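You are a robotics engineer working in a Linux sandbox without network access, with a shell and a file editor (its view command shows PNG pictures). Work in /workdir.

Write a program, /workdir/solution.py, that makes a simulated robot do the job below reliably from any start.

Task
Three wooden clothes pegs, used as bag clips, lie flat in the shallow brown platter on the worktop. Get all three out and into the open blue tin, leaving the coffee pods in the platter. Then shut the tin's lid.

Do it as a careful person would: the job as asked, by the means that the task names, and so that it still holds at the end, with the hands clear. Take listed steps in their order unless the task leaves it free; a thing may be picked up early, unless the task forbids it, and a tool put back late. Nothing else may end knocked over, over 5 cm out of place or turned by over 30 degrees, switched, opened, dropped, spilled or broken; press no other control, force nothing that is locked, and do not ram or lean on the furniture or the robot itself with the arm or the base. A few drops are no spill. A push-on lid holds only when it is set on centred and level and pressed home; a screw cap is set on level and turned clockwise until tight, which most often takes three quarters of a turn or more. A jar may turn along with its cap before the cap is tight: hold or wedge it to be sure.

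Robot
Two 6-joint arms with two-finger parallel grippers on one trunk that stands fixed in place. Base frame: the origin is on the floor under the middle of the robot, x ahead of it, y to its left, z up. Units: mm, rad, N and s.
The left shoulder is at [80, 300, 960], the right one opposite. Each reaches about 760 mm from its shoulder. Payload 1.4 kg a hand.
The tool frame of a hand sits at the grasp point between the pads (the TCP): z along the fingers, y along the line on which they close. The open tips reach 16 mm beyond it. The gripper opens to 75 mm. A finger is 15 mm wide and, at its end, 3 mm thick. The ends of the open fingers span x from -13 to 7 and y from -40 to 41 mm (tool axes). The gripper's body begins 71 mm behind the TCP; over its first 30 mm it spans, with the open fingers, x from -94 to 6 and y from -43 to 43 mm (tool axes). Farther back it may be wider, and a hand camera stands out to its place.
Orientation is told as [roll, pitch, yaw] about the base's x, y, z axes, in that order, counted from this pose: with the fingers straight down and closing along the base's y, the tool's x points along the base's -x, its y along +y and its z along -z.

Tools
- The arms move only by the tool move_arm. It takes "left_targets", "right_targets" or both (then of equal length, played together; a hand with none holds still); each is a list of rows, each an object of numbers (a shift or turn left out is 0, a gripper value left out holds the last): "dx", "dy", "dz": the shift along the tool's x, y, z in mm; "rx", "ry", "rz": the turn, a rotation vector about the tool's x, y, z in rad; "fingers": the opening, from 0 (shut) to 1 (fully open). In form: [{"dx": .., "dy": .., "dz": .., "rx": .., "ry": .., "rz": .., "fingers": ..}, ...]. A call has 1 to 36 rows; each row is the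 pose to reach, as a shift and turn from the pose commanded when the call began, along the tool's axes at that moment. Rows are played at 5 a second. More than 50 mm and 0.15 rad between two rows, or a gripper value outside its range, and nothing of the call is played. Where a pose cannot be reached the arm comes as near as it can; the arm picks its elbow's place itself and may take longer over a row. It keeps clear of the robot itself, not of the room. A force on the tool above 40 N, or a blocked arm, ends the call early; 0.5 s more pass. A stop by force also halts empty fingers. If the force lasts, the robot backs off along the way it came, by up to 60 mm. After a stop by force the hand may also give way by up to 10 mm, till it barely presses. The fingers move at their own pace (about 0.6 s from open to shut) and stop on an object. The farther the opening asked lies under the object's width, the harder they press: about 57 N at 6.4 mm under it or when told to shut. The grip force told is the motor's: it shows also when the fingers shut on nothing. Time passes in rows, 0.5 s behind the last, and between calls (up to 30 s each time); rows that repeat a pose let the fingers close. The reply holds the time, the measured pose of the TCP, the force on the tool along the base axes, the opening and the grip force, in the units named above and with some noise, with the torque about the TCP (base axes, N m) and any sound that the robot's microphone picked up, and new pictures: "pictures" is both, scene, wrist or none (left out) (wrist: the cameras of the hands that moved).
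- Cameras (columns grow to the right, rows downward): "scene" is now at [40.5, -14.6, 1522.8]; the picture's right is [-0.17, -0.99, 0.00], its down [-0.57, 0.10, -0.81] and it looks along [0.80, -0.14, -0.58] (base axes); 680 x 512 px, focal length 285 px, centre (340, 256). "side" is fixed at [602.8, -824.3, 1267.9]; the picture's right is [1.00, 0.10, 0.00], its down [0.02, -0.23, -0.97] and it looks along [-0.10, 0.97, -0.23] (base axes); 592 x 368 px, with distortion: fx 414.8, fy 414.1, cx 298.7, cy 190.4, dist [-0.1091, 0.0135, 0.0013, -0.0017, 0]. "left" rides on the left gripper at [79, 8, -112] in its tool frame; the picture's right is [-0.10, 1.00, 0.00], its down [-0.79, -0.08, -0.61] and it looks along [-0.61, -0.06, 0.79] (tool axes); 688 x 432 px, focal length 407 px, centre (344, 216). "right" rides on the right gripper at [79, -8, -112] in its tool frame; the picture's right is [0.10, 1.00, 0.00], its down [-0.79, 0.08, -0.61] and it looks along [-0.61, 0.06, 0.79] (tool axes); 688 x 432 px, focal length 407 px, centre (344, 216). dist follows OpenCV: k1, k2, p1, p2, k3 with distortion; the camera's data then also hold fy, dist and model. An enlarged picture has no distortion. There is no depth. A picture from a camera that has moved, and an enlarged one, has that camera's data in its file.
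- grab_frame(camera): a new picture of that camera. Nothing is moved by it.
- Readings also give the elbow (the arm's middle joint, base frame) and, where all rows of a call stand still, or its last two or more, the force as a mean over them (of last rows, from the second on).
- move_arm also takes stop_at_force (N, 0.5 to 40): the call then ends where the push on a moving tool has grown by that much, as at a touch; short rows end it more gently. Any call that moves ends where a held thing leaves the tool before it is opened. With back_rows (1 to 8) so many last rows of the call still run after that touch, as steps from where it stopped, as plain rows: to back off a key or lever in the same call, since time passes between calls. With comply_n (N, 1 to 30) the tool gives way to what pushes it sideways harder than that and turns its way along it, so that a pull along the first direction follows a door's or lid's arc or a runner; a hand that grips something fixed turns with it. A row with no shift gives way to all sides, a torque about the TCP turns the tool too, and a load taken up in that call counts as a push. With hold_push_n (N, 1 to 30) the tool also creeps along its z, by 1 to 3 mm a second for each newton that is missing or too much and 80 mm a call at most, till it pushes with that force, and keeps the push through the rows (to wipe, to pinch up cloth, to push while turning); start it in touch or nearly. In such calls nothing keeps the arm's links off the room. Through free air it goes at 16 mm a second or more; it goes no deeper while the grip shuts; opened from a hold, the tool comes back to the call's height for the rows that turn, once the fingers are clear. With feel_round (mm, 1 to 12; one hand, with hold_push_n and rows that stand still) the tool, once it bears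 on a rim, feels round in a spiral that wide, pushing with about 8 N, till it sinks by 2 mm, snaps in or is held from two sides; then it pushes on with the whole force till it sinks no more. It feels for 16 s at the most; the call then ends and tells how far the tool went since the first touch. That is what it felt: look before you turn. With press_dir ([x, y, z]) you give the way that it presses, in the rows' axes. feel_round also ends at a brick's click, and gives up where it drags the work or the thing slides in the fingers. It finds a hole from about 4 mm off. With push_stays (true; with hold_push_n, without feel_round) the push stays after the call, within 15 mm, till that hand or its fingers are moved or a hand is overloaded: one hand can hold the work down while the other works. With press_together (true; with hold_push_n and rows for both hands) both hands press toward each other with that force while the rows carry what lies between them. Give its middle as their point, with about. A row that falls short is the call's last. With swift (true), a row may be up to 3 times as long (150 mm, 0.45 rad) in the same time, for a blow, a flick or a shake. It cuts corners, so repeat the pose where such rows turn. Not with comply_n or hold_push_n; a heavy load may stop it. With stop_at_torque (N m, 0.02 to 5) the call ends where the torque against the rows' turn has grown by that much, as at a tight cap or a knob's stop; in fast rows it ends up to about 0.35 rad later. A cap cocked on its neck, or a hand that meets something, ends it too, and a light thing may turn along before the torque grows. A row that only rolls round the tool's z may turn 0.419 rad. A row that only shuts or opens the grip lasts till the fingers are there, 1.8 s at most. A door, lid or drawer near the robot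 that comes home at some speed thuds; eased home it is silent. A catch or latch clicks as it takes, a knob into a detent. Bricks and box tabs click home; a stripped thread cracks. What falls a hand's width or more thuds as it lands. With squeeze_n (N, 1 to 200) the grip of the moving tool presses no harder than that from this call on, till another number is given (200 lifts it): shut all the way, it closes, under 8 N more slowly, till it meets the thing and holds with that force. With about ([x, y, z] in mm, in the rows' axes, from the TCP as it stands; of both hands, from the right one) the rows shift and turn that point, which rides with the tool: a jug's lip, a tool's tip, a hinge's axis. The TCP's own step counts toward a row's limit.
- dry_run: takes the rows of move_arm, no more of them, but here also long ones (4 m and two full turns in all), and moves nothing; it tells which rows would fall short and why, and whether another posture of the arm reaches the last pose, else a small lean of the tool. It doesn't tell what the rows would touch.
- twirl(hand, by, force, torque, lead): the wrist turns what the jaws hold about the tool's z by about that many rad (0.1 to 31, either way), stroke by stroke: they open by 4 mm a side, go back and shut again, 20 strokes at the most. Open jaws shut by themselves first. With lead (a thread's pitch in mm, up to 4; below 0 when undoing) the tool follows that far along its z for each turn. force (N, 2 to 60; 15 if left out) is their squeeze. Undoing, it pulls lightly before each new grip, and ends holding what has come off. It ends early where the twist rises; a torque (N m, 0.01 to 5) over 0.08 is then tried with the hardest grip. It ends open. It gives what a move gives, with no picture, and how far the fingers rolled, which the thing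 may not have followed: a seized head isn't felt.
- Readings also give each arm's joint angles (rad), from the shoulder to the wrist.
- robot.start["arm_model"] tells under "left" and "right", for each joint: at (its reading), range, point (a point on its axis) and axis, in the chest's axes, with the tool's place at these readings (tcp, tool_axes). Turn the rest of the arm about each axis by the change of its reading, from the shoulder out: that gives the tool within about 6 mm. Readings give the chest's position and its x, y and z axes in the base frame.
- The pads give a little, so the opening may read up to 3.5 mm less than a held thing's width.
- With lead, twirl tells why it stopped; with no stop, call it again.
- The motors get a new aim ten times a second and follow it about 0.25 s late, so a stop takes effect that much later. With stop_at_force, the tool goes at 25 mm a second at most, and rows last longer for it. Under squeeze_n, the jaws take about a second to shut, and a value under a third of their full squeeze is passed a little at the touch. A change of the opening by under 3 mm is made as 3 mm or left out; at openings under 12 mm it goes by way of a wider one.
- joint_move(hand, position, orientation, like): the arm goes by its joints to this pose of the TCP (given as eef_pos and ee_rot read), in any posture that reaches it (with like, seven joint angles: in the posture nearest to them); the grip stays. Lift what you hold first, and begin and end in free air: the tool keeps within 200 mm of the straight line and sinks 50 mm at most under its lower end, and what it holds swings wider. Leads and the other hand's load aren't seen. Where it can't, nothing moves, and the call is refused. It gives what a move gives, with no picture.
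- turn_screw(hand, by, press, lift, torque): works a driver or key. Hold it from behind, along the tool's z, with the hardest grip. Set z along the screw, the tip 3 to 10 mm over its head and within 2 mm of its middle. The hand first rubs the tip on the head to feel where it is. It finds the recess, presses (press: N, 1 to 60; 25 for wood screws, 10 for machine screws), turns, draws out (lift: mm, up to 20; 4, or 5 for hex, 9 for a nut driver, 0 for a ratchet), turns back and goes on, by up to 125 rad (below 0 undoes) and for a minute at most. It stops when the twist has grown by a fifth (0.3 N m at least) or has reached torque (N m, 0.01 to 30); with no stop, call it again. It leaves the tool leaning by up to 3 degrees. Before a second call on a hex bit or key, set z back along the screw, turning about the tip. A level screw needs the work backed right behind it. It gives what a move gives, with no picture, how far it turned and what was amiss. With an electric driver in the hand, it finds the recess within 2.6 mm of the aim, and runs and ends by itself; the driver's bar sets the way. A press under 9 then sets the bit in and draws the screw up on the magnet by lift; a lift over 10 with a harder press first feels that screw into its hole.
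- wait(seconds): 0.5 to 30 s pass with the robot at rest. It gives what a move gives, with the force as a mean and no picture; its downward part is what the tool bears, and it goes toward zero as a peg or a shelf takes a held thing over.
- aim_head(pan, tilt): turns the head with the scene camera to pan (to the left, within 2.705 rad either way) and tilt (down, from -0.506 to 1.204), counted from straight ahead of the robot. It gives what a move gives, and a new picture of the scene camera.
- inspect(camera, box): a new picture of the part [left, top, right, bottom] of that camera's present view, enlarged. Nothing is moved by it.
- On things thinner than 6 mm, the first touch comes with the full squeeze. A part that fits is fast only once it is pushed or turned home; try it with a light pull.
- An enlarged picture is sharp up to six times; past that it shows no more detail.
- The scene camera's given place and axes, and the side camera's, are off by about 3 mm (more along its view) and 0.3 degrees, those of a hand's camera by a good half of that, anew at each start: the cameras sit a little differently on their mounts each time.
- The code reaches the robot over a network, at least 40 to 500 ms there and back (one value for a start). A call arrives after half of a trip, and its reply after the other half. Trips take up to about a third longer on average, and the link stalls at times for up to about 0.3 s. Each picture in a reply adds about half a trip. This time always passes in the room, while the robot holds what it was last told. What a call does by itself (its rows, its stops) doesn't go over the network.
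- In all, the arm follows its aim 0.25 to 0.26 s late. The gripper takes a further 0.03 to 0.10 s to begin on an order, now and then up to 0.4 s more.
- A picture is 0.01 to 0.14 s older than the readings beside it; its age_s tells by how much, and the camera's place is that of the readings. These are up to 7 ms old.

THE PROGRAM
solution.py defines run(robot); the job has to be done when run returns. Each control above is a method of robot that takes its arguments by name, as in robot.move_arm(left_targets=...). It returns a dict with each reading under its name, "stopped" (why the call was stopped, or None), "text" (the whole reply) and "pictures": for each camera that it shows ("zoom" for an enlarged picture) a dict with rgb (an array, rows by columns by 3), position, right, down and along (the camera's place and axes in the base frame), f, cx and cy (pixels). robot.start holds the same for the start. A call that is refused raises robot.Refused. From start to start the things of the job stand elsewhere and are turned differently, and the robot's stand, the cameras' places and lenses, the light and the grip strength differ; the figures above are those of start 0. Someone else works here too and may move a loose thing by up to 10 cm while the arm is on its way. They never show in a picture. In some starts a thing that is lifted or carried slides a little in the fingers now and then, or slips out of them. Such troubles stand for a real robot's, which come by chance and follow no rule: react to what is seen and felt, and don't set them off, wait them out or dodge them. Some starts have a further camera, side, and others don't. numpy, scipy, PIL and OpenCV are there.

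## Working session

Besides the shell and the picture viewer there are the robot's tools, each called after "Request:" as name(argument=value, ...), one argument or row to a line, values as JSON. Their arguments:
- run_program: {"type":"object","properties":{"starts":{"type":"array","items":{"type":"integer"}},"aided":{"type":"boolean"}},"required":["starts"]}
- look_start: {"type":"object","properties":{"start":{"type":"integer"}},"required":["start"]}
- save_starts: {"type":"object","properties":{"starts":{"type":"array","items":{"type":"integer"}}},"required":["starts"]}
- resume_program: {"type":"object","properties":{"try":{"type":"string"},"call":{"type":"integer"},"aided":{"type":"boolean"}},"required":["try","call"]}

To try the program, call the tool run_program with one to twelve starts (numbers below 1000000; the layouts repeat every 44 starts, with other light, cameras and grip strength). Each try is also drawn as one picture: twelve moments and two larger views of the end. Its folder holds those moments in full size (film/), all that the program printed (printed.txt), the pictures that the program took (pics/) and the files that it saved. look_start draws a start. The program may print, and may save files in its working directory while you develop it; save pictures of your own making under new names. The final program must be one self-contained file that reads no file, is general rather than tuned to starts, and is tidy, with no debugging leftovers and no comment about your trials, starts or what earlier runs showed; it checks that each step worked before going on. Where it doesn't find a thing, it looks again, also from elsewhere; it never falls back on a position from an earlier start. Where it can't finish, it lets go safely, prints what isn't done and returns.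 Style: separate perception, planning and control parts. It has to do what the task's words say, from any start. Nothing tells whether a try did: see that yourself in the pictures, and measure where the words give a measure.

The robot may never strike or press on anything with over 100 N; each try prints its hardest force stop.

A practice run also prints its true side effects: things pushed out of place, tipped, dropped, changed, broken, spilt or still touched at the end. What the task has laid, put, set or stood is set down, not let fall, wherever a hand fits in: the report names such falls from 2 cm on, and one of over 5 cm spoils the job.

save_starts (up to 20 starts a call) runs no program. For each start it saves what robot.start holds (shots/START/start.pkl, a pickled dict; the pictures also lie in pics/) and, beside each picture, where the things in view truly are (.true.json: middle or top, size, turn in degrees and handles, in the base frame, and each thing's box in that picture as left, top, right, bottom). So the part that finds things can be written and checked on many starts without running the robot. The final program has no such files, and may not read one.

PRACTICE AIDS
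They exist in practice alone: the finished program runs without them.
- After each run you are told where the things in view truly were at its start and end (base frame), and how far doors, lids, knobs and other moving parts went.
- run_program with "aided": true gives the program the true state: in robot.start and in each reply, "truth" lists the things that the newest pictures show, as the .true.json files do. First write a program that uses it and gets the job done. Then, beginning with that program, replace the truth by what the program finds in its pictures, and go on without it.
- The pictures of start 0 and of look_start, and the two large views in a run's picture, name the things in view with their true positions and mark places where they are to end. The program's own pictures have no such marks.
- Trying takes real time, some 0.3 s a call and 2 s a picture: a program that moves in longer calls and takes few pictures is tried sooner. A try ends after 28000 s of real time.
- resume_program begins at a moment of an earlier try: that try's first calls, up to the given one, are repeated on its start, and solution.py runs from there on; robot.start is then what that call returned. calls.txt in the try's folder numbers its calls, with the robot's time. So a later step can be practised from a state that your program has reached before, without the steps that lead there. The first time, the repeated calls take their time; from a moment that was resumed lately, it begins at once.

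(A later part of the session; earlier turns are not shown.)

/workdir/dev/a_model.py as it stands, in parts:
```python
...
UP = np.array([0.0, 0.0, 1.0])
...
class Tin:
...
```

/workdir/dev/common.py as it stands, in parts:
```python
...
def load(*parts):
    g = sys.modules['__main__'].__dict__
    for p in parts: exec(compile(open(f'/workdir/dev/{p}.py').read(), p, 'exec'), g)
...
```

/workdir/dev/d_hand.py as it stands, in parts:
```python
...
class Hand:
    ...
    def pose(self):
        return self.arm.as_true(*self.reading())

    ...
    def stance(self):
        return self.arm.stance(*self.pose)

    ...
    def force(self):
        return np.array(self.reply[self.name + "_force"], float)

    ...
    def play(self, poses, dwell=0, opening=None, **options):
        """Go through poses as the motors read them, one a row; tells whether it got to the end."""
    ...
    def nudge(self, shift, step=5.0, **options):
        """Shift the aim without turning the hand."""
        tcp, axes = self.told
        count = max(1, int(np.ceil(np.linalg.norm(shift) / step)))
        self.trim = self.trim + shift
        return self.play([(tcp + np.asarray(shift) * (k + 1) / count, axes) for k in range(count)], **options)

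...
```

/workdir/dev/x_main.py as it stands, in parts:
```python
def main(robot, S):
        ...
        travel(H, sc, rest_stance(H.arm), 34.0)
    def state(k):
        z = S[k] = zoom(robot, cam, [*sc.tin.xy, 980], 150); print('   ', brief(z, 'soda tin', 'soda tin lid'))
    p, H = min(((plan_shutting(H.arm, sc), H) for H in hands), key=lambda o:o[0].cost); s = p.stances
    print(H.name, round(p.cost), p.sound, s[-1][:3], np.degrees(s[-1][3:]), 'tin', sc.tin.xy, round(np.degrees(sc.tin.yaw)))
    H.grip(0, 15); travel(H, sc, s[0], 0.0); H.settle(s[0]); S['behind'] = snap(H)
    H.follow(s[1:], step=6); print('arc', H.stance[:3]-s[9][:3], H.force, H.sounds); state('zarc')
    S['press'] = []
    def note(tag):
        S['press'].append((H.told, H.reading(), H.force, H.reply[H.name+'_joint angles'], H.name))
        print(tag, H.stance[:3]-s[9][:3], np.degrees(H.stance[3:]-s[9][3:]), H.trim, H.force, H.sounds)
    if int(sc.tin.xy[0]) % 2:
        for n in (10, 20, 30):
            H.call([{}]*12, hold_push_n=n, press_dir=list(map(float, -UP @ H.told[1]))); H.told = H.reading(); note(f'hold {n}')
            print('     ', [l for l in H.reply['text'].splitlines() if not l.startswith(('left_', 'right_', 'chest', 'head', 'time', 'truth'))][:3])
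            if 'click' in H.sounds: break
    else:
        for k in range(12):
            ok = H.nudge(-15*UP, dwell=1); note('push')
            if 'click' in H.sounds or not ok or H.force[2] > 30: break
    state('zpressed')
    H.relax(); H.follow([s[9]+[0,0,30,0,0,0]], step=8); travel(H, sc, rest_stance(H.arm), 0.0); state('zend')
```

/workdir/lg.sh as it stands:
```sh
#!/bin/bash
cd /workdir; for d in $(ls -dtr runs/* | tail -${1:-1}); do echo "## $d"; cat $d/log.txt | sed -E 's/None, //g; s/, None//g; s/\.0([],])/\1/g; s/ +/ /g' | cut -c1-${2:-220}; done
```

Request:
run_program(
  starts=[0,1,2,4,5,8,10,12,13,17,27,39],
  aided=true,
)

```text
start 0: the program ran to its end; ended at 67 s after 30 calls; force stops 0; side effects: soda tin tipped; soda tin was pushed out of place; soda tin was dropped, not set down; picture: runs/009_start0/film.png
truly, at the start (base frame, mm): clothes peg middle [705.0, -105.0, 891.0], turned 0.0 degrees; soda tin middle [545.0, -63.0, 937.0], turned -90.0 degrees; clothes peg middle [702.0, -145.0, 891.0], turned 0.0 degrees; clothes peg middle [734.0, -198.0, 891.0], turned 8.0 degrees; soda tin lid middle [606.0, -63.0, 1040.0], turned to 105.0 degrees (shut 0.0, open 105.0); coffee maker switch middle [746.0, 260.0, 898.0], turned to -10.0 degrees (shut -10.0, open 10.0); cutlery drawer middle [700.0, -138.0, 728.0], slid to 0.0 (shut 0.0, open 368.0); platter middle [760.0, -130.0, 899.0], turned 0.0 degrees; baking cupboard door middle [525.0, 212.0, 494.0], turned to 0.0 degrees (shut 0.0, open 105.0); coffee pod middle [771.0, -100.0, 897.0], turned 0.0 degrees; coffee pod middle [800.0, -150.0, 897.0], turned 0.0 degrees; coffee pad middle [800.0, 450.0, 899.0], turned 0.0 degrees; coffee jug middle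 [801.0, 312.0, 1010.0], turned 150.0 degrees; sink left door middle [525.0, -478.0, 494.0], turned to 0.0 degrees (shut 0.0, open 105.0)
truly, at the end (base frame, mm): clothes peg middle [705.0, -105.0, 891.0], turned 0.0 degrees; soda tin middle [110.0, -464.0, 54.0], turned 117.0 degrees; clothes peg middle [702.0, -145.0, 891.0], turned 0.0 degrees; clothes peg middle [734.0, -198.0, 891.0], turned 8.0 degrees; soda tin lid middle [166.0, -436.0, 59.0], turned to -0.0 degrees (shut 0.0, open 105.0)
truly, parts that move: soda tin lid turns from 0 (shut) to 105 (open) degrees: 105 at the start, -0 to 105 on the way, -0 at the end; coffee maker switch turns from -10 (shut) to 10 (open) degrees: -10 at the start, -10 to -10 on the way, -10 at the end; cutlery drawer slides from 0 (shut) to 368 (open) mm: 0 at the start, 0 to 0 on the way, 0 at the end; baking cupboard door turns from 0 (shut) to 105 (open) degrees: 0 at the start, 0 to 0 on the way, 0 at the end; sink left door turns from 0 (shut) to 105 (open) degrees: 0 at the start, 0 to 0 on the way, 0 at the end; pod machine lid turns from 0 (shut) to 100 (open) degrees: -0 at the start, -0 to -0 on the way, -0 at the end; pod coffee machine cup key slides from 0 (shut) to 3 (open) mm: -0 at the start, -0 to -0 on the way, -0 at the end; kettle lid turns from 0 (shut) to 82 (open) degrees: -0 at the start, -0 to -0 on the way, -0 at the end

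start 1: the program ran to its end; ended at 52 s after 24 calls; force stops 0; side effects: none; picture: runs/009_start1/film.png
truly, at the start (base frame, mm): clothes peg middle [605.0, -5.0, 891.0], turned 0.0 degrees; soda tin middle [437.0, 30.0, 937.0], turned -142.0 degrees; clothes peg middle [602.0, -45.0, 891.0], turned 0.0 degrees; clothes peg middle [634.0, -98.0, 891.0], turned 8.0 degrees; soda tin lid middle [475.0, -18.0, 1040.0], turned to 105.0 degrees (shut 0.0, open 105.0); coffee maker switch middle [646.0, 360.0, 898.0], turned to -10.0 degrees (shut -10.0, open 10.0); baking cupboard door middle [425.0, 312.0, 494.0], turned to 0.0 degrees (shut 0.0, open 105.0); sink left door middle [425.0, -378.0, 494.0], turned to 0.0 degrees (shut 0.0, open 105.0); cutlery drawer middle [600.0, -38.0, 728.0], slid to 0.0 (shut 0.0, open 368.0); coffee jug middle [701.0, 412.0, 1010.0], turned 150.0 degrees; platter middle [660.0, -30.0, 899.0], turned 0.0 degrees
truly, at the end (base frame, mm): clothes peg middle [605.0, -5.0, 891.0], turned 0.0 degrees; soda tin middle [436.0, 30.0, 937.0], turned -141.0 degrees; clothes peg middle [602.0, -45.0, 891.0], turned 0.0 degrees; clothes peg middle [634.0, -98.0, 891.0], turned 8.0 degrees; soda tin lid middle [435.0, 31.0, 1000.0], turned to -0.0 degrees (shut 0.0, open 105.0)
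truly, parts that move: soda tin lid turns from 0 (shut) to 105 (open) degrees: 105 at the start, -0 to 105 on the way, -0 at the end; coffee maker switch turns from -10 (shut) to 10 (open) degrees: -10 at the start, -10 to -10 on the way, -10 at the end; baking cupboard door turns from 0 (shut) to 105 (open) degrees: 0 at the start, 0 to 0 on the way, 0 at the end; sink left door turns from 0 (shut) to 105 (open) degrees: 0 at the start, 0 to 0 on the way, 0 at the end; cutlery drawer slides from 0 (shut) to 368 (open) mm: 0 at the start, 0 to 0 on the way, 0 at the end; kettle lid turns from 0 (shut) to 82 (open) degrees: -0 at the start, -0 to -0 on the way, -0 at the end; pod machine lid turns from 0 (shut) to 100 (open) degrees: -0 at the start, -0 to -0 on the way, -0 at the end

start 2: the program ran to its end; ended at 54 s after 29 calls; force stops 0; side effects: none; picture: runs/009_start2/film.png
truly, at the start (base frame, mm): clothes peg middle [555.0, 45.0, 891.0], turned 0.0 degrees; soda tin middle [385.0, 235.0, 937.0], turned 37.0 degrees; clothes peg middle [552.0, 5.0, 891.0], turned 0.0 degrees; clothes peg middle [584.0, -48.0, 891.0], turned 8.0 degrees; soda tin lid middle [350.0, 282.0, 1041.0], turned to 102.5 degrees (shut 0.0, open 105.0); coffee maker switch middle [596.0, 410.0, 898.0], turned to -10.0 degrees (shut -10.0, open 10.0); coffee jug middle [651.0, 462.0, 1010.0], turned 150.0 degrees; sink left door middle [375.0, -328.0, 494.0], turned to 0.0 degrees (shut 0.0, open 105.0); baking cupboard door middle [375.0, 362.0, 494.0], turned to 0.0 degrees (shut 0.0, open 105.0); wooden board middle [710.0, -215.0, 887.0], turned -3.0 degrees; coffee pad middle [650.0, 600.0, 899.0], turned 0.0 degrees; cutlery drawer middle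 [550.0, 12.0, 728.0], slid to 0.0 (shut 0.0, open 368.0); platter middle [610.0, 20.0, 899.0], turned 0.0 degrees
truly, at the end (base frame, mm): clothes peg middle [555.0, 45.0, 891.0], turned 0.0 degrees; soda tin middle [351.0, 260.0, 937.0], turned 37.0 degrees; clothes peg middle [552.0, 5.0, 891.0], turned 0.0 degrees; clothes peg middle [584.0, -48.0, 891.0], turned 8.0 degrees; soda tin lid middle [351.0, 259.0, 1000.0], turned to -0.0 degrees (shut 0.0, open 105.0); coffee maker switch middle [596.0, 410.0, 898.0], turned to -10.0 degrees (shut -10.0, open 10.0); coffee jug middle [651.0, 462.0, 1010.0], turned 150.0 degrees; pod machine lid middle [727.0, 250.0, 1123.0], turned to -0.0 degrees (shut 0.0, open 100.0); coffee pod middle [621.0, 50.0, 897.0], turned 0.0 degrees; platter middle [610.0, 20.0, 899.0], turned 0.0 degrees; coffee pod middle [667.0, 50.0, 897.0], turned 0.0 degrees; coffee pod middle [650.0, 0.0, 897.0], turned 0.0 degrees; filter coffee maker middle [731.0, 450.0, 1100.0], turned -90.0 degrees; pod coffee machine middle [820.0, 250.0, 997.0], turned -90.0 degrees
truly, parts that move: soda tin lid turns from 0 (shut) to 105 (open) degrees: 102.5 at the start, -0 to 102.5 on the way, -0 at the end; coffee maker switch turns from -10 (shut) to 10 (open) degrees: -10 at the start, -10 to -10 on the way, -10 at the end; sink left door turns from 0 (shut) to 105 (open) degrees: 0 at the start, 0 to 0 on the way, 0 at the end; baking cupboard door turns from 0 (shut) to 105 (open) degrees: 0 at the start, 0 to 0 on the way, 0 at the end; cutlery drawer slides from 0 (shut) to 368 (open) mm: 0 at the start, 0 to 0 on the way, 0 at the end; pod machine lid turns from 0 (shut) to 100 (open) degrees: -0 at the start, -0 to -0 on the way,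 -0 at the end; pod coffee machine cup key slides from 0 (shut) to 3 (open) mm: -0 at the start, -0 to -0 on the way, -0 at the end

start 4: the program ran to its end; ended at 46 s after 24 calls; force stops 0; side effects: none; picture: runs/009_start4/film.png
truly, at the start (base frame, mm): clothes peg middle [605.0, -5.0, 891.0], turned 0.0 degrees; soda tin middle [425.0, 73.0, 937.0], turned -133.0 degrees; clothes peg middle [602.0, -45.0, 891.0], turned 0.0 degrees; clothes peg middle [634.0, -98.0, 891.0], turned 8.0 degrees; soda tin lid middle [470.0, 32.0, 1040.0], turned to 105.0 degrees (shut 0.0, open 105.0); coffee maker switch middle [646.0, 360.0, 898.0], turned to -10.0 degrees (shut -10.0, open 10.0); baking cupboard door middle [425.0, 312.0, 494.0], turned to 0.0 degrees (shut 0.0, open 105.0); sink left door middle [425.0, -378.0, 494.0], turned to 0.0 degrees (shut 0.0, open 105.0); cutlery drawer middle [600.0, -38.0, 728.0], slid to 0.0 (shut 0.0, open 368.0); coffee jug middle [701.0, 412.0, 1010.0], turned 150.0 degrees; platter middle [660.0, -30.0, 899.0], turned 0.0 degrees
truly, at the end (base frame, mm): clothes peg middle [605.0, -5.0, 891.0], turned 0.0 degrees; soda tin middle [425.0, 74.0, 937.0], turned -133.0 degrees; clothes peg middle [602.0, -45.0, 891.0], turned 0.0 degrees; clothes peg middle [634.0, -98.0, 891.0], turned 8.0 degrees; soda tin lid middle [424.0, 75.0, 1000.0], turned to -0.0 degrees (shut 0.0, open 105.0); coffee maker switch middle [646.0, 360.0, 898.0], turned to -10.0 degrees (shut -10.0, open 10.0)
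truly, parts that move: soda tin lid turns from 0 (shut) to 105 (open) degrees: 105 at the start, -0 to 105 on the way, -0 at the end; coffee maker switch turns from -10 (shut) to 10 (open) degrees: -10 at the start, -10 to -10 on the way, -10 at the end; baking cupboard door turns from 0 (shut) to 105 (open) degrees: 0 at the start, 0 to 0 on the way, 0 at the end; sink left door turns from 0 (shut) to 105 (open) degrees: 0 at the start, 0 to 0 on the way, 0 at the end; cutlery drawer slides from 0 (shut) to 368 (open) mm: 0 at the start, 0 to 0 on the way, 0 at the end; pod machine lid turns from 0 (shut) to 100 (open) degrees: -0 at the start, -0 to -0 on the way, -0 at the end

start 5: the program ran to its end; ended at 52 s after 28 calls; force stops 0; side effects: none; picture: runs/009_start5/film.png
truly, at the start (base frame, mm): clothes peg middle [605.0, -105.0, 891.0], turned 0.0 degrees; soda tin middle [429.0, -113.0, 937.0], turned 140.0 degrees; clothes peg middle [602.0, -145.0, 891.0], turned 0.0 degrees; clothes peg middle [634.0, -198.0, 891.0], turned 8.0 degrees; soda tin lid middle [390.0, -160.0, 1040.0], turned to 105.0 degrees (shut 0.0, open 105.0); coffee maker switch middle [646.0, 260.0, 898.0], turned to -10.0 degrees (shut -10.0, open 10.0); cutlery drawer middle [600.0, -138.0, 728.0], slid to 0.0 (shut 0.0, open 368.0); platter middle [660.0, -130.0, 899.0], turned 0.0 degrees; baking cupboard door middle [425.0, 212.0, 494.0], turned to 0.0 degrees (shut 0.0, open 105.0); coffee pod middle [671.0, -100.0, 897.0], turned 0.0 degrees; coffee pad middle [700.0, 450.0, 899.0], turned 0.0 degrees; coffee jug middle [701.0, 312.0, 1010.0], turned 150.0 degrees; coffee pod middle [700.0, -150.0, 897.0], turned 0.0 degrees; sink left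 door middle [425.0, -478.0, 494.0], turned to 0.0 degrees (shut 0.0, open 105.0)
truly, at the end (base frame, mm): clothes peg middle [605.0, -105.0, 891.0], turned 0.0 degrees; soda tin middle [427.0, -115.0, 937.0], turned 141.0 degrees; clothes peg middle [602.0, -145.0, 891.0], turned 0.0 degrees; clothes peg middle [634.0, -198.0, 891.0], turned 8.0 degrees; soda tin lid middle [428.0, -113.0, 1000.0], turned to -0.0 degrees (shut 0.0, open 105.0); coffee maker switch middle [646.0, 260.0, 898.0], turned to -10.0 degrees (shut -10.0, open 10.0)
truly, parts that move: soda tin lid turns from 0 (shut) to 105 (open) degrees: 105 at the start, -0 to 105 on the way, -0 at the end; coffee maker switch turns from -10 (shut) to 10 (open) degrees: -10 at the start, -10 to -10 on the way, -10 at the end; cutlery drawer slides from 0 (shut) to 368 (open) mm: 0 at the start, 0 to 0 on the way, 0 at the end; baking cupboard door turns from 0 (shut) to 105 (open) degrees: 0 at the start, 0 to 0 on the way, 0 at the end; sink left door turns from 0 (shut) to 105 (open) degrees: 0 at the start, 0 to 0 on the way, 0 at the end; kettle lid turns from 0 (shut) to 82 (open) degrees: -0 at the start, -0 to -0 on the way, -0 at the end; pod machine lid turns from 0 (shut) to 100 (open) degrees: -0 at the start, -0 to -0 on the way, -0 at the end

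start 8: the program ran to its end; ended at 40 s after 18 calls; force stops 0; side effects: none; picture: runs/009_start8/film.png
truly, at the start (base frame, mm): clothes peg middle [755.0, 45.0, 891.0], turned 0.0 degrees; soda tin middle [591.0, 23.0, 937.0], turned 71.0 degrees; clothes peg middle [752.0, 5.0, 891.0], turned 0.0 degrees; clothes peg middle [784.0, -48.0, 891.0], turned 8.0 degrees; soda tin lid middle [534.0, 43.0, 1040.0], turned to 105.0 degrees (shut 0.0, open 105.0); coffee maker switch middle [796.0, 410.0, 898.0], turned to -10.0 degrees (shut -10.0, open 10.0); sink left door middle [575.0, -328.0, 494.0], turned to 0.0 degrees (shut 0.0, open 105.0); baking cupboard door middle [575.0, 362.0, 494.0], turned to 0.0 degrees (shut 0.0, open 105.0)
truly, at the end (base frame, mm): clothes peg middle [755.0, 45.0, 891.0], turned 0.0 degrees; soda tin middle [591.0, 23.0, 937.0], turned 71.0 degrees; clothes peg middle [752.0, 5.0, 891.0], turned 0.0 degrees; clothes peg middle [784.0, -48.0, 891.0], turned 8.0 degrees; soda tin lid middle [592.0, 23.0, 1000.0], turned to -0.0 degrees (shut 0.0, open 105.0)
truly, parts that move: soda tin lid turns from 0 (shut) to 105 (open) degrees: 105 at the start, -0 to 105 on the way, -0 at the end; coffee maker switch turns from -10 (shut) to 10 (open) degrees: -10 at the start, -10 to -10 on the way, -10 at the end; sink left door turns from 0 (shut) to 105 (open) degrees: 0 at the start, 0 to 0 on the way, 0 at the end; baking cupboard door turns from 0 (shut) to 105 (open) degrees: 0 at the start, 0 to 0 on the way, 0 at the end; cutlery drawer slides from 0 (shut) to 368 (open) mm: 0 at the start, 0 to 0 on the way, 0 at the end; pod machine lid turns from 0 (shut) to 100 (open) degrees: -0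 at the start, -0 to -0 on the way, -0 at the end

start 10: the program ran to its end; ended at 51 s after 30 calls; force stops 0; side effects: none; picture: runs/009_start10/film.png
truly, at the start (base frame, mm): clothes peg middle [605.0, 45.0, 891.0], turned 0.0 degrees; soda tin middle [433.0, 262.0, 937.0], turned 3.0 degrees; clothes peg middle [602.0, 5.0, 891.0], turned 0.0 degrees; clothes peg middle [634.0, -48.0, 891.0], turned 8.0 degrees; soda tin lid middle [430.0, 323.0, 1040.0], turned to 105.0 degrees (shut 0.0, open 105.0); coffee maker switch middle [646.0, 410.0, 898.0], turned to -10.0 degrees (shut -10.0, open 10.0); sink left door middle [425.0, -328.0, 494.0], turned to 0.0 degrees (shut 0.0, open 105.0); baking cupboard door middle [425.0, 362.0, 494.0], turned to 0.0 degrees (shut 0.0, open 105.0); coffee jug middle [701.0, 462.0, 1010.0], turned 150.0 degrees
truly, at the end (base frame, mm): clothes peg middle [605.0, 45.0, 891.0], turned 0.0 degrees; soda tin middle [433.0, 262.0, 937.0], turned 3.0 degrees; clothes peg middle [602.0, 5.0, 891.0], turned 0.0 degrees; clothes peg middle [634.0, -48.0, 891.0], turned 8.0 degrees; soda tin lid middle [433.0, 261.0, 1000.0], turned to -0.0 degrees (shut 0.0, open 105.0); coffee maker switch middle [646.0, 410.0, 898.0], turned to -10.0 degrees (shut -10.0, open 10.0)
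truly, parts that move: soda tin lid turns from 0 (shut) to 105 (open) degrees: 105 at the start, -0 to 105 on the way, -0 at the end; coffee maker switch turns from -10 (shut) to 10 (open) degrees: -10 at the start, -10 to -10 on the way, -10 at the end; sink left door turns from 0 (shut) to 105 (open) degrees: 0 at the start, 0 to 0 on the way, 0 at the end; baking cupboard door turns from 0 (shut) to 105 (open) degrees: 0 at the start, 0 to 0 on the way, 0 at the end; cutlery drawer slides from 0 (shut) to 368 (open) mm: 0 at the start, 0 to 0 on the way, 0 at the end; pod machine lid turns from 0 (shut) to 100 (open) degrees: -0 at the start, -0 to -0 on the way, -0 at the end

start 12: the program ran to its end; ended at 49 s after 25 calls; force stops 0; side effects: none; picture: runs/009_start12/film.png
truly, at the start (base frame, mm): clothes peg middle [605.0, -5.0, 891.0], turned 0.0 degrees; soda tin middle [459.0, 224.0, 937.0], turned -4.0 degrees; clothes peg middle [602.0, -45.0, 891.0], turned 0.0 degrees; clothes peg middle [634.0, -98.0, 891.0], turned 8.0 degrees; soda tin lid middle [463.0, 285.0, 1040.0], turned to 105.0 degrees (shut 0.0, open 105.0); coffee maker switch middle [646.0, 360.0, 898.0], turned to -10.0 degrees (shut -10.0, open 10.0); sink left door middle [425.0, -378.0, 494.0], turned to 0.0 degrees (shut 0.0, open 105.0); baking cupboard door middle [425.0, 312.0, 494.0], turned to 0.0 degrees (shut 0.0, open 105.0); cutlery drawer middle [600.0, -38.0, 728.0], slid to 0.0 (shut 0.0, open 368.0); platter middle [660.0, -30.0, 899.0], turned 0.0 degrees; coffee pod middle [671.0, 0.0, 897.0], turned 0.0 degrees
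truly, at the end (base frame, mm): clothes peg middle [605.0, -5.0, 891.0], turned 0.0 degrees; soda tin middle [459.0, 224.0, 937.0], turned -4.0 degrees; clothes peg middle [602.0, -45.0, 891.0], turned 0.0 degrees; clothes peg middle [634.0, -98.0, 891.0], turned 8.0 degrees; soda tin lid middle [459.0, 222.0, 1000.0], turned to -0.0 degrees (shut 0.0, open 105.0); coffee maker switch middle [646.0, 360.0, 898.0], turned to -10.0 degrees (shut -10.0, open 10.0)
truly, parts that move: soda tin lid turns from 0 (shut) to 105 (open) degrees: 105 at the start, -0 to 105 on the way, -0 at the end; coffee maker switch turns from -10 (shut) to 10 (open) degrees: -10 at the start, -10 to -10 on the way, -10 at the end; sink left door turns from 0 (shut) to 105 (open) degrees: 0 at the start, 0 to 0 on the way, 0 at the end; baking cupboard door turns from 0 (shut) to 105 (open) degrees: 0 at the start, 0 to 0 on the way, 0 at the end; cutlery drawer slides from 0 (shut) to 368 (open) mm: 0 at the start, 0 to 0 on the way, 0 at the end; pod machine lid turns from 0 (shut) to 100 (open) degrees: -0 at the start, -0 to -0 on the way, -0 at the end

start 13: the program ran to its end; ended at 50 s after 20 calls; force stops 0; side effects: none; picture: runs/009_start13/film.png
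truly, at the start (base frame, mm): clothes peg middle [805.0, -105.0, 891.0], turned 0.0 degrees; soda tin middle [629.0, 82.0, 937.0], turned -133.0 degrees; clothes peg middle [802.0, -145.0, 891.0], turned 0.0 degrees; clothes peg middle [834.0, -198.0, 891.0], turned 8.0 degrees; soda tin lid middle [673.0, 40.0, 1040.0], turned to 105.0 degrees (shut 0.0, open 105.0); coffee maker switch middle [846.0, 260.0, 898.0], turned to -10.0 degrees (shut -10.0, open 10.0)
truly, at the end (base frame, mm): clothes peg middle [805.0, -105.0, 891.0], turned 0.0 degrees; soda tin middle [637.0, 88.0, 937.0], turned -132.0 degrees; clothes peg middle [802.0, -145.0, 891.0], turned 0.0 degrees; clothes peg middle [834.0, -198.0, 891.0], turned 8.0 degrees; soda tin lid middle [636.0, 89.0, 1002.0], turned to 2.6 degrees (shut 0.0, open 105.0)
truly, parts that move: soda tin lid turns from 0 (shut) to 105 (open) degrees: 105 at the start, 2.3 to 105 on the way, 2.6 at the end; coffee maker switch turns from -10 (shut) to 10 (open) degrees: -10 at the start, -10 to -10 on the way, -10 at the end; pod machine lid turns from 0 (shut) to 100 (open) degrees: -0 at the start, -0 to -0 on the way, -0 at the end; cutlery drawer slides from 0 (shut) to 368 (open) mm: 0 at the start, 0 to 0 on the way, 0 at the end

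start 17: the program ran to its end; ended at 52 s after 25 calls; force stops 0; side effects: soda tin was pushed out of place; picture: runs/009_start17/film.png
truly, at the start (base frame, mm): clothes peg middle [705.0, -105.0, 891.0], turned 0.0 degrees; soda tin middle [539.0, 110.0, 937.0], turned 32.0 degrees; clothes peg middle [702.0, -145.0, 891.0], turned 0.0 degrees; clothes peg middle [734.0, -198.0, 891.0], turned 8.0 degrees; soda tin lid middle [507.0, 162.0, 1040.0], turned to 105.0 degrees (shut 0.0, open 105.0); cutlery drawer middle [700.0, -138.0, 728.0], slid to 0.0 (shut 0.0, open 368.0); platter middle [760.0, -130.0, 899.0], turned 0.0 degrees; baking cupboard door middle [525.0, 212.0, 494.0], turned to 0.0 degrees (shut 0.0, open 105.0); coffee pod middle [771.0, -100.0, 897.0], turned 0.0 degrees; coffee pad middle [800.0, 450.0, 899.0], turned 0.0 degrees; coffee jug middle [801.0, 312.0, 1010.0], turned 150.0 degrees; coffee pod middle [800.0, -150.0, 897.0], turned 0.0 degrees; sink left door middle [525.0, -478.0, 494.0], turned to 0.0 degrees (shut 0.0, open 105.0)
truly, at the end (base frame, mm): clothes peg middle [705.0, -105.0, 891.0], turned 0.0 degrees; soda tin middle [501.0, 149.0, 937.0], turned 36.0 degrees; clothes peg middle [702.0, -145.0, 891.0], turned 0.0 degrees; clothes peg middle [734.0, -198.0, 891.0], turned 8.0 degrees; soda tin lid middle [502.0, 148.0, 1000.0], turned to -0.0 degrees (shut 0.0, open 105.0); coffee maker switch middle [746.0, 260.0, 898.0], turned to -10.0 degrees (shut -10.0, open 10.0); coffee jug middle [801.0, 312.0, 1010.0], turned 150.0 degrees; coffee pod middle [771.0, -100.0, 897.0], turned 0.0 degrees; pod machine lid middle [877.0, 100.0, 1123.0], turned to -0.0 degrees (shut 0.0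, open 100.0); platter middle [760.0, -130.0, 899.0], turned 0.0 degrees; coffee pod middle [817.0, -100.0, 897.0], turned 0.0 degrees; coffee pod middle [800.0, -150.0, 897.0], turned 0.0 degrees; filter coffee maker middle [881.0, 300.0, 1100.0], turned -90.0 degrees; coffee pad middle [800.0, 450.0, 899.0], turned 0.0 degrees; cutlery drawer middle [700.0, -138.0, 728.0], slid to 0.0 (shut 0.0, open 368.0)
truly, parts that move: soda tin lid turns from 0 (shut) to 105 (open) degrees: 105 at the start, -0 to 105 on the way, -0 at the end; cutlery drawer slides from 0 (shut) to 368 (open) mm: 0 at the start, 0 to 0 on the way, 0 at the end; baking cupboard door turns from 0 (shut) to 105 (open) degrees: 0 at the start, 0 to 0 on the way, 0 at the end; sink left door turns from 0 (shut) to 105 (open) degrees: 0 at the start, 0 to 0 on the way, 0 at the end; pod machine lid turns from 0 (shut) to 100 (open) degrees: -0 at the start, -0 to -0 on the way, -0 at the end; coffee maker switch turns from -10 (shut) to 10 (open) degrees: -10 at the start, -10 to -10 on the way, -10 at the end; pod coffee machine cup key slides from 0 (shut) to 3 (open) mm: -0 at the start, -0 to -0 on the way, -0 at the end

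start 27: the program ran to its end; ended at 67 s after 32 calls; force stops 0; side effects: none; picture: runs/009_start27/film.png
truly, at the start (base frame, mm): clothes peg middle [707.0, -290.0, 891.0], turned -45.0 degrees; soda tin middle [587.0, -156.0, 937.0], turned -126.0 degrees; clothes peg middle [677.0, -316.0, 891.0], turned -45.0 degrees; clothes peg middle [662.0, -376.0, 891.0], turned -37.0 degrees; soda tin lid middle [636.0, -191.0, 1040.0], turned to 105.0 degrees (shut 0.0, open 105.0); cutlery drawer middle [681.0, -310.0, 728.0], slid to 0.0 (shut 0.0, open 368.0); sink left door middle [316.0, -426.0, 494.0], turned to 0.0 degrees (shut 0.0, open 105.0); platter middle [728.0, -346.0, 899.0], turned -45.0 degrees; wooden board middle [633.0, -583.0, 887.0], turned -48.0 degrees; coffee pod middle [742.0, -389.0, 897.0], turned -45.0 degrees
truly, at the end (base frame, mm): clothes peg middle [707.0, -290.0, 891.0], turned -45.0 degrees; soda tin middle [597.0, -154.0, 937.0], turned -126.0 degrees; clothes peg middle [677.0, -316.0, 891.0], turned -45.0 degrees; clothes peg middle [662.0, -376.0, 891.0], turned -37.0 degrees; soda tin lid middle [596.0, -154.0, 1000.0], turned to -0.0 degrees (shut 0.0, open 105.0); wooden board middle [633.0, -583.0, 887.0], turned -48.0 degrees
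truly, parts that move: soda tin lid turns from 0 (shut) to 105 (open) degrees: 105 at the start, -0 to 105 on the way, -0 at the end; cutlery drawer slides from 0 (shut) to 368 (open) mm: 0 at the start, 0 to 0 on the way, 0 at the end; sink left door turns from 0 (shut) to 105 (open) degrees: 0 at the start, 0 to 0 on the way, 0 at the end; kettle lid turns from 0 (shut) to 82 (open) degrees: -0 at the start, -0 to -0 on the way, -0 at the end; pod machine lid turns from 0 (shut) to 100 (open) degrees: -0 at the start, -0 to -0 on the way, -0 at the end; coffee maker switch turns from -10 (shut) to 10 (open) degrees: -10 at the start, -10 to -10 on the way, -10 at the end; pod coffee machine cup key slides from 0 (shut) to 3 (open) mm: -0 at the start, -0 to -0 on the way, -0 at the end

start 39: the program ran to its end; ended at 70 s after 29 calls; force stops 0; side effects: none; picture: runs/009_start39/film.png
truly, at the start (base frame, mm): clothes peg middle [705.0, 195.0, 891.0], turned 0.0 degrees; soda tin middle [529.0, 152.0, 937.0], turned 66.0 degrees; clothes peg middle [702.0, 155.0, 891.0], turned 0.0 degrees; clothes peg middle [734.0, 102.0, 891.0], turned 8.0 degrees; soda tin lid middle [474.0, 177.0, 1040.0], turned to 105.0 degrees (shut 0.0, open 105.0); cutlery drawer middle [700.0, 162.0, 728.0], slid to 0.0 (shut 0.0, open 368.0); platter middle [760.0, 170.0, 899.0], turned 0.0 degrees; coffee pod middle [771.0, 200.0, 897.0], turned 0.0 degrees; sink left door middle [525.0, -178.0, 494.0], turned to 0.0 degrees (shut 0.0, open 105.0); coffee pod middle [800.0, 150.0, 897.0], turned 0.0 degrees; coffee pod middle [817.0, 200.0, 897.0], turned 0.0 degrees; coffee maker switch middle [746.0, 560.0, 898.0], turned to -10.0 degrees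 (shut -10.0, open 10.0)
truly, at the end (base frame, mm): clothes peg middle [705.0, 195.0, 891.0], turned 0.0 degrees; soda tin middle [548.0, 241.0, 937.0], turned 80.0 degrees; clothes peg middle [702.0, 155.0, 891.0], turned 0.0 degrees; clothes peg middle [734.0, 102.0, 891.0], turned 8.0 degrees; soda tin lid middle [550.0, 240.0, 1000.0], turned to -0.0 degrees (shut 0.0, open 105.0)
truly, parts that move: soda tin lid turns from 0 (shut) to 105 (open) degrees: 105 at the start, -0 to 105 on the way, -0 at the end; cutlery drawer slides from 0 (shut) to 368 (open) mm: 0 at the start, 0 to 0 on the way, 0 at the end; sink left door turns from 0 (shut) to 105 (open) degrees: 0 at the start, 0 to 0 on the way, 0 at the end; coffee maker switch turns from -10 (shut) to 10 (open) degrees: -10 at the start, -10 to -10 on the way, -10 at the end; pod machine lid turns from 0 (shut) to 100 (open) degrees: -0 at the start, -0 to -0 on the way, -0 at the end
```

```bash
cd /workdir && ./lg.sh 12 170 | grep -v "^ \['\|^ \[\]"
```

```text
## runs/009_start12
left 2 True [ 457.1 197.1 1006.2] [21.5 -4.2 -1.9] tin [459. 224.] 86
arc [-1.5 0.5 4.8] [-3. 2.8 0.1] 
 [([459, 224, 937], -4, 0), ([459, 223, 1002], 2.1)]
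hold 10 [-1.2 0.1 1.6] [ 2.7 0.2 -0.1] [-2.5 -2. 0.7] [ 1.8 1.5 10.8] heard: click
 ["left joints allow a turn about the tool's z of: [2.094, -2.094]", 'heard: click']
 [([459, 224, 937], -4, 0), ([459, 222, 1000], -0.0)]
 [([459, 224, 937], -4, 0), ([459, 222, 1000], -0.0)]
## runs/009_start5
right 1 True [ 446.4 -92.3 1006.1] [24.7 0.4 49.3] tin [ 429. -113.] 230
arc [-0.8 0.5 0.8] [-1.4 -0.5 0.8] 
 [([429, -113, 937], 140, 0), ([429, -113, 1006], 7.7)]
hold 10 [ 14.1 13.8 -10.5] [6.2 1.3 0.8] [ 1.3 2.3 -2.5] [-1. 0.1 6. ] heard: click
 ["right joints allow a turn about the tool's z of: [1.222, -2.967]", 'heard: click']
 [([434, -108, 942], 140, 7), ([439, -101, 1004], -0.0)]
 [([427, -115, 937], 141, 0), ([428, -113, 1000], -0.0)]
## runs/009_start10
left 2 True [ 434.4 235. 1006.1] [21. -4.2 -2.5] tin [433. 262.] 93
arc [2.1 0.7 5.6] [3. 0.6 5.8] 
 [([433, 262, 938], 3, 0), ([433, 261, 1002], 2.4)]
hold 10 [2.2 0.4 4. ] [2.9 0.1 0.2] [ 0.9 -1.7 0. ] [ 0.2 0.3 11.2] 
 ["left joints allow a turn about the tool's z of: [2.094, -2.094]"]
hold 20 [ 3.3 -0.2 1.4] [6.4 0.2 0.2] [ 0.9 -1.7 0. ] [-3.9 2. 20.4] heard: click
 ["left joints allow a turn about the tool's z of: [2.094, -2.094]", 'heard: click']
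 [([434, 262, 937], 3, 0), ([434, 260, 1000], -0.0)]
 [([433, 262, 937], 3, 0), ([433, 261, 1000], -0.0)]
## runs/009_start17
left 2 True [ 553.3 87.1 1007.3] [ 31.4 -3.1 -32.3] tin [539. 110.] 122
arc [ 3.7 -1.6 16.9] [-10.8 4.4 -3.3] 
 [([540, 109, 938], 32, 1), ([541, 107, 1003], 2.5)]
hold 10 [ 11.8 -14.6 18.4] [ 7. -1.1 -1.2] [ 3. -3.5 2.3] [ 3.7 -1.8 9.5] 
 ["left joints allow a turn about the tool's z of: [2.618, -1.571]"]
hold 20 [ 32.8 -39.9 10.5] [17.9 -2.9 -2.1] [ 3. -3.5 2.3] [ 4.3 -3.6 12.2] heard: click
 ["left joints allow a turn about the tool's z of: [2.618, -1.571]", 'heard: click']
 [([552, 92, 949], 31, 22), ([564, 71, 1007], -0.0)]
 travel True 77 False None [ 263.3 -281.5 -18.7 0. 0.1 -0.6]
 [([501, 149, 937], 36, 0), ([502, 148, 1000], -0.0)]
## runs/009_start2
left 1 True [ 401.2 213.4 1006.4] [ 24.3 -1.9 -34.4] tin [385. 235.] 127
arc [-1.5 0.6 7. ] [-3.9 1.5 2.4] 
 [([386, 235, 938], 36, 1), ([387, 233, 1002], 2.4)]
hold 10 [ 9. -10.6 8.5] [ 5. -1.7 -1.2] [ 2.2 -1.2 -1.1] [ 0.4 1. 11. ] 
 ["left joints allow a turn about the tool's z of: [2.618, -1.571]"]
hold 20 [ 41.1 -34. -0. ] [16.1 -3.8 -3.1] [ 2.2 -1.2 -1.1] [ 0.9 -4.1 13.2] heard: click
 ["left joints allow a turn about the tool's z of: [2.618, -1.571]", 'heard: click']
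 [([401, 216, 949], 36, 22), ([416, 195, 1006], -0.0)]
 travel True 41 False None [ 117.6 -136.4 15.4 -0.2 0.2 -0.3]
 [([351, 260, 937], 37, 0), ([351, 259, 1000], -0.0)]
## runs/009_start39
left 2 True [ 553.7 141. 1006.2] [ 26. 0.4 -53.4] tin [529. 152.] 156
arc [0.3 0.2 1.9] [2.6 0.6 1.9] 
 [([557, 219, 937], 84, 0), ([550, 219, 1024], 31.6)]
hold 10 [ 6.4 -6.1 -37.5] [ 2.5 -0.4 -0.5] [-0.3 -1. -3. ] [ 5.8 -2.9 5.7] 
 ["left joints allow a turn about the tool's z of: [2.967, -1.047]"]
hold 20 [ 32.4 -20.8 -49. ] [12.8 -0.7 0.3] [-0.3 -1. -3. ] [ 0.7 -3.2 11.3] heard: click
 ["left joints allow a turn about the tool's z of: [2.967, -1.047]", 'heard: click']
 [([563, 219, 941], 85, 5), ([570, 218, 1003], -0.0)]
 [([548, 241, 937], 80, 0), ([550, 240, 1000], -0.0)]
## runs/009_start27
right 27 True [ 565.2 -140.1 1006.6] [ 48.4 6.2 100.9] tin [ 587. -156.] -36
 travel False 117 True None [-0.6 -3.2 4.1 0. -0. 0. ]
arc [8.1 3.8 7.8] [ 5.1 -1.1 2. ] 
 [([587, -155, 937], -126, 0), ([586, -155, 1002], 2.4)]
hold 10 [16.4 7.1 5.8] [ 7.9 0.1 -0.3] [ 0.6 3.2 -4.1] [ 0.5 -0.4 6.6] 
 ["right joints allow a turn about the tool's z of: [0.349, -3.84]"]
hold 20 [26.1 10.7 5.1] [17.5 0.1 -1.2] [ 0.6 3.2 -4.1] [-5.2 -2.2 13.3] 
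 ["right joints allow a turn about the tool's z of: [0.349, -3.84]"]
hold 30 [30.5 10.3 20.3] [33.5 -0.6 -4.1] [ 0.6 3.2 -4.1] [-6.7 -0.8 2.4] heard: click
 ["right joints allow a turn about the tool's z of: [0.349, -3.665]", 'heard: click', 'stops so far: 1']
 [([599, -153, 938], -124, 0), ([598, -152, 1000], -0.0)]
 [([597, -154, 937], -126, 0), ([596, -154, 1000], -0.0)]
## runs/009_start8
left 5 True [ 616.5 14.2 1009.1] [49.4 0. -0. ] tin [591. 23.] 161
arc [-1.6 -2.8 5.7] [-9.8 4.1 -4. ] 
 [([591, 23, 937], 71, 0), ([592, 23, 1002], 2.7)]
hold 10 [ 16.3 -11.9 2.1] [ 7.9 0. -0.1] [-0.8 -1.4 -1.9] [ 5.2 -2.8 6.1] heard: click
 ["left joints allow a turn about the tool's z of: [2.094, -2.094]", 'heard: click']
 [([591, 23, 937], 71, 0), ([592, 23, 1000], -0.0)]
 [([591, 23, 937], 71, 0), ([592, 23, 1000], -0.0)]
## runs/009_start0
right 57 True [ 518. -63. 1006.] [41.4 6.9 94.6] tin [545. -63.] 0
arc [11.5 2.6 9.1] [ 3.1 -1.8 4. ] 
 [([548, -59, 937], -90, 0), ([547, -59, 1002], 2.1)]
hold 10 [20.4 10.9 8. ] [ 8.6 0.4 -0.4] [ 1.3 2. -7.5] [ 2.8 -0.6 7.7] 
 ["right joints allow a turn about the tool's z of: [0.524, -3.665]"]
hold 20 [30. 18.8 4.2] [18. 1.1 -0.6] [ 1.3 2. -7.5] [-0.9 -0.6 13.1] heard: click
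 ["right joints allow a turn about the tool's z of: [0.524, -3.665]", 'heard: click']
 [([550, -57, 937], -90, 0), ([549, -57, 1000], -0.0)]
 travel True 68 False None [27.4 59.7 20.7 -0.2 -0.2 0.2]
 [([128, -485, 60], 118, 89), ([183, -456, 60], 0.0)]
## runs/009_start13
right 29 True [ 609.3 100.4 1006.5] [ 51.3 0.7 102.6] tin [629. 82.] -43
arc [0.2 0.6 7.7] [-2.8 -3.4 -0.1] 
 [([628, 83, 937], -134, 0), ([627, 84, 1003], 4.1)]
hold 10 [11. 8.5 4.7] [ 7.4 0. -0.3] [-0.9 2.3 -0.7] [4.4 2.3 4.6] 
 ["right joints allow a turn about the tool's z of: [0.175, -1.047]"]
hold 20 [21.1 14.7 16.4] [19.4 -0.3 -1. ] [-0.9 2.3 -0.7] [ 1. -0.3 0.5] 
 ["right joints allow a turn about the tool's z of: [0.175, -3.84]", 'stops so far: 1', 'stopped in row 12 (right hand): the arm was blocked (hand on something outside); 
hold 30 [25. 17.4 17.6] [28.5 -0.5 -1.7] [-0.9 2.3 -0.7] [-0.9 -0.8 8.5] 
 ["right joints allow a turn about the tool's z of: [0.175, -3.84]", 'stops so far: 1']
 [([637, 89, 937], -133, 0), ([636, 90, 1002], 2.4)]
 [([637, 88, 937], -132, 0), ([636, 89, 1002], 2.6)]
## runs/009_start4
right 3 True [ 405.3 91.4 1005.6] [25.8 3.8 59.5] tin [425. 73.] -43
arc [-0.3 1.4 12.8] [4.8 3.3 5.8] 
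 [([425, 73, 938], -133, 0), ([424, 74, 1002], 2.2)]
hold 10 [-0.5 2.8 8.7] [3.8 0.2 0.5] [-2.1 2.9 2.4] [ 2.2 -0.1 10.8] heard: click
 ["right joints allow a turn about the tool's z of: [1.047, -3.142]", 'heard: click']
 [([425, 74, 937], -133, 0), ([424, 75, 1000], -0.0)]
 [([425, 74, 937], -133, 0), ([424, 75, 1000], -0.0)]
## runs/009_start1
right 2 True [ 420.4 51.3 1006.8] [26.4 4.5 2.2] tin [437. 30.] -52
arc [-1.7 -1. 9.7] [3.2 2. 2.6] 
 [([437, 30, 937], -141, 0), ([437, 30, 1008], 9.5)]
hold 10 [-1.1 0.6 -5.5] [ 2.6 -0. 0. ] [-2.5 0.9 2.7] [1. 1.4 8.1] heard: click
 ["right joints allow a turn about the tool's z of: [2.094, -2.094]", 'heard: click']
 [([437, 31, 937], -142, 0), ([437, 32, 1000], -0.0)]
 [([436, 30, 937], -141, 0), ([435, 31, 1000], -0.0)]
```

```bash
cd /workdir && python3 - <<'E'
import pickle, numpy as np, cv2
S=pickle.load(open('runs/009_start39/ex.pkl','rb'))
print(list(S))
for k,v in S.items():
    if isinstance(v,dict) and 'truth' in v: print(k,[(t['centre'],t.get('yaw'),t.get('now')) for t in v['truth'] if 'soda' in t['name']])
E
cat runs/009_start39/calls.txt | cut -c1-110
```

```text
['truth', 'scene', 'rest', 'zplat', 'ztin', 'view', 'zview', 'above', 'zabove', 'behind', 'zarc', 'press', 'zpressed', 'zend']
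scene [([529.0, 152.0, 937.0], 66.0, None), ([474.0, 177.0, 1040.0], None, 105.0)]
zplat [([529.0, 152.0, 937.0], 66.0, None), ([474.0, 177.0, 1040.0], None, 105.0)]
ztin [([529.0, 152.0, 937.0], 66.0, None), ([474.0, 177.0, 1040.0], None, 105.0)]
view [([529.0, 152.0, 937.0], 66.0, None), ([474.0, 177.0, 1040.0], None, 105.0)]
zview [([529.0, 152.0, 937.0], 66.0, None), ([474.0, 177.0, 1040.0], None, 105.0)]
above [([557.0, 220.0, 937.0], 83.0, None), ([496.0, 227.0, 1040.0], None, 105.0)]
zabove [([557.0, 220.0, 937.0], 83.0, None), ([496.0, 227.0, 1040.0], None, 105.0)]
behind [([557.0, 220.0, 937.0], 83.0, None), ([496.0, 227.0, 1040.0], None, 105.0)]
zarc [([557.0, 219.0, 937.0], 84.0, None), ([550.0, 219.0, 1024.0], None, 31.6)]
zpressed [([563.0, 219.0, 941.0], 85.0, None), ([570.0, 218.0, 1003.0], None, -0.0)]
zend [([548.0, 241.0, 937.0], 80.0, None), ([550.0, 240.0, 1000.0], None, -0.0)]
1 2.9 s move_arm
2 6.0 s move_arm
3 7.6 s aim_head
4 8.1 s inspect
5 8.7 s inspect
6 14.5 s move_arm
7 15.9 s move_arm
8 17.3 s move_arm
9 18.6 s move_arm
10 18.9 s grab_frame
11 19.5 s inspect
12 24.4 s move_arm
13 25.7 s move_arm
14 27.0 s move_arm
15 27.4 s grab_frame
16 28.0 s inspect
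17 33.9 s move_arm
18 37.9 s move_arm
19 41.4 s move_arm
20 42.7 s move_arm
21 43.1 s grab_frame
22 49.6 s move_arm
23 50.0 s inspect
24 53.5 s move_arm
25 56.8 s move_arm
26 57.1 s inspect
27 60.6 s move_arm
28 69.3 s move_arm
29 69.7 s inspect
```

View /workdir/runs/009_start39/film.png

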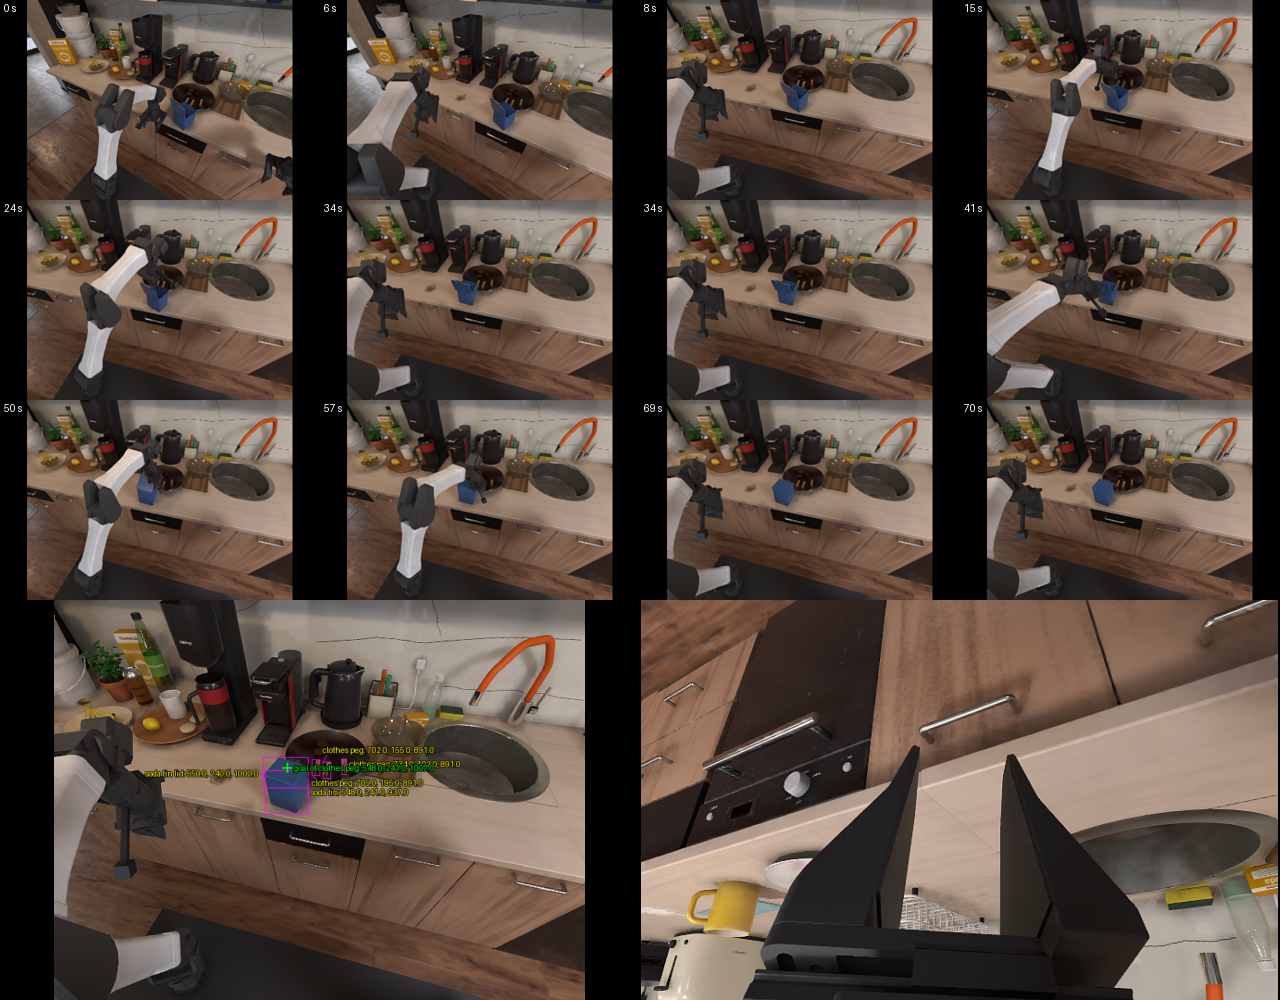

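```bash
cd /workdir && python3 - <<'E'
s=open('dev/x_main.py').read()
a=s.index("    if int(sc.tin.xy[0]) % 2:"); b=s.index("    state('zpressed')")
s=s[:a]+'''    H.nudge(-6*UP, dwell=2); note('touch')
    ref = H.stance.copy(); aim = H.arm.stance(*H.told); path = [aim.copy()]
    for k in range(24):
        aim = aim + (ref - H.stance) * [1,1,0,1,1,0] - [0,0,9,0,0,0]; path.append(aim.copy())
        a, b = path[-2:]
        ok = H.play([H.arm.pose(a+(b-a)*t) for t in (0.34,0.67,1.0)], dwell=1); note('push')
        if 'click' in H.sounds or not ok or H.force[2] > 30: print(H.reply['stopped']); break
    state('zpressed')
    H.play([H.arm.pose(a) for a in path[::-1]], dwell=1); note('back')
'''+s[b+len("    state('zpressed')\n"):]
s=s.replace("H.reply[H.name+'_joint angles'], H.name))","H.reply[H.name+'_joint angles'], H.name, H.reply[H.name+'_wrist_torque']))")
s=s.replace("np.degrees(H.stance[3:]-s[9][3:]), H.trim, H.force","np.degrees(H.stance[3:]-s[9][3:]), H.arm.stance(*H.told)[:3]-s[9][:3], H.force")
s=s.replace("    def state(k):","    T = robot.grab_frame(camera='scene')['truth']; t = [t for t in T if t['name']=='soda tin'][0]\n    sc = replace(sc, tin=Tin(np.array(t['centre'][:2]), np.radians(t['yaw']+90), np.radians(105)))\n    def state(k):")
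open('dev/x_main.py','w').write(s)
E
cat dev/a_model.py dev/c_plan.py dev/d_hand.py dev/x_truth.py dev/x_main.py > solution.py
```

```text
(no output)
```

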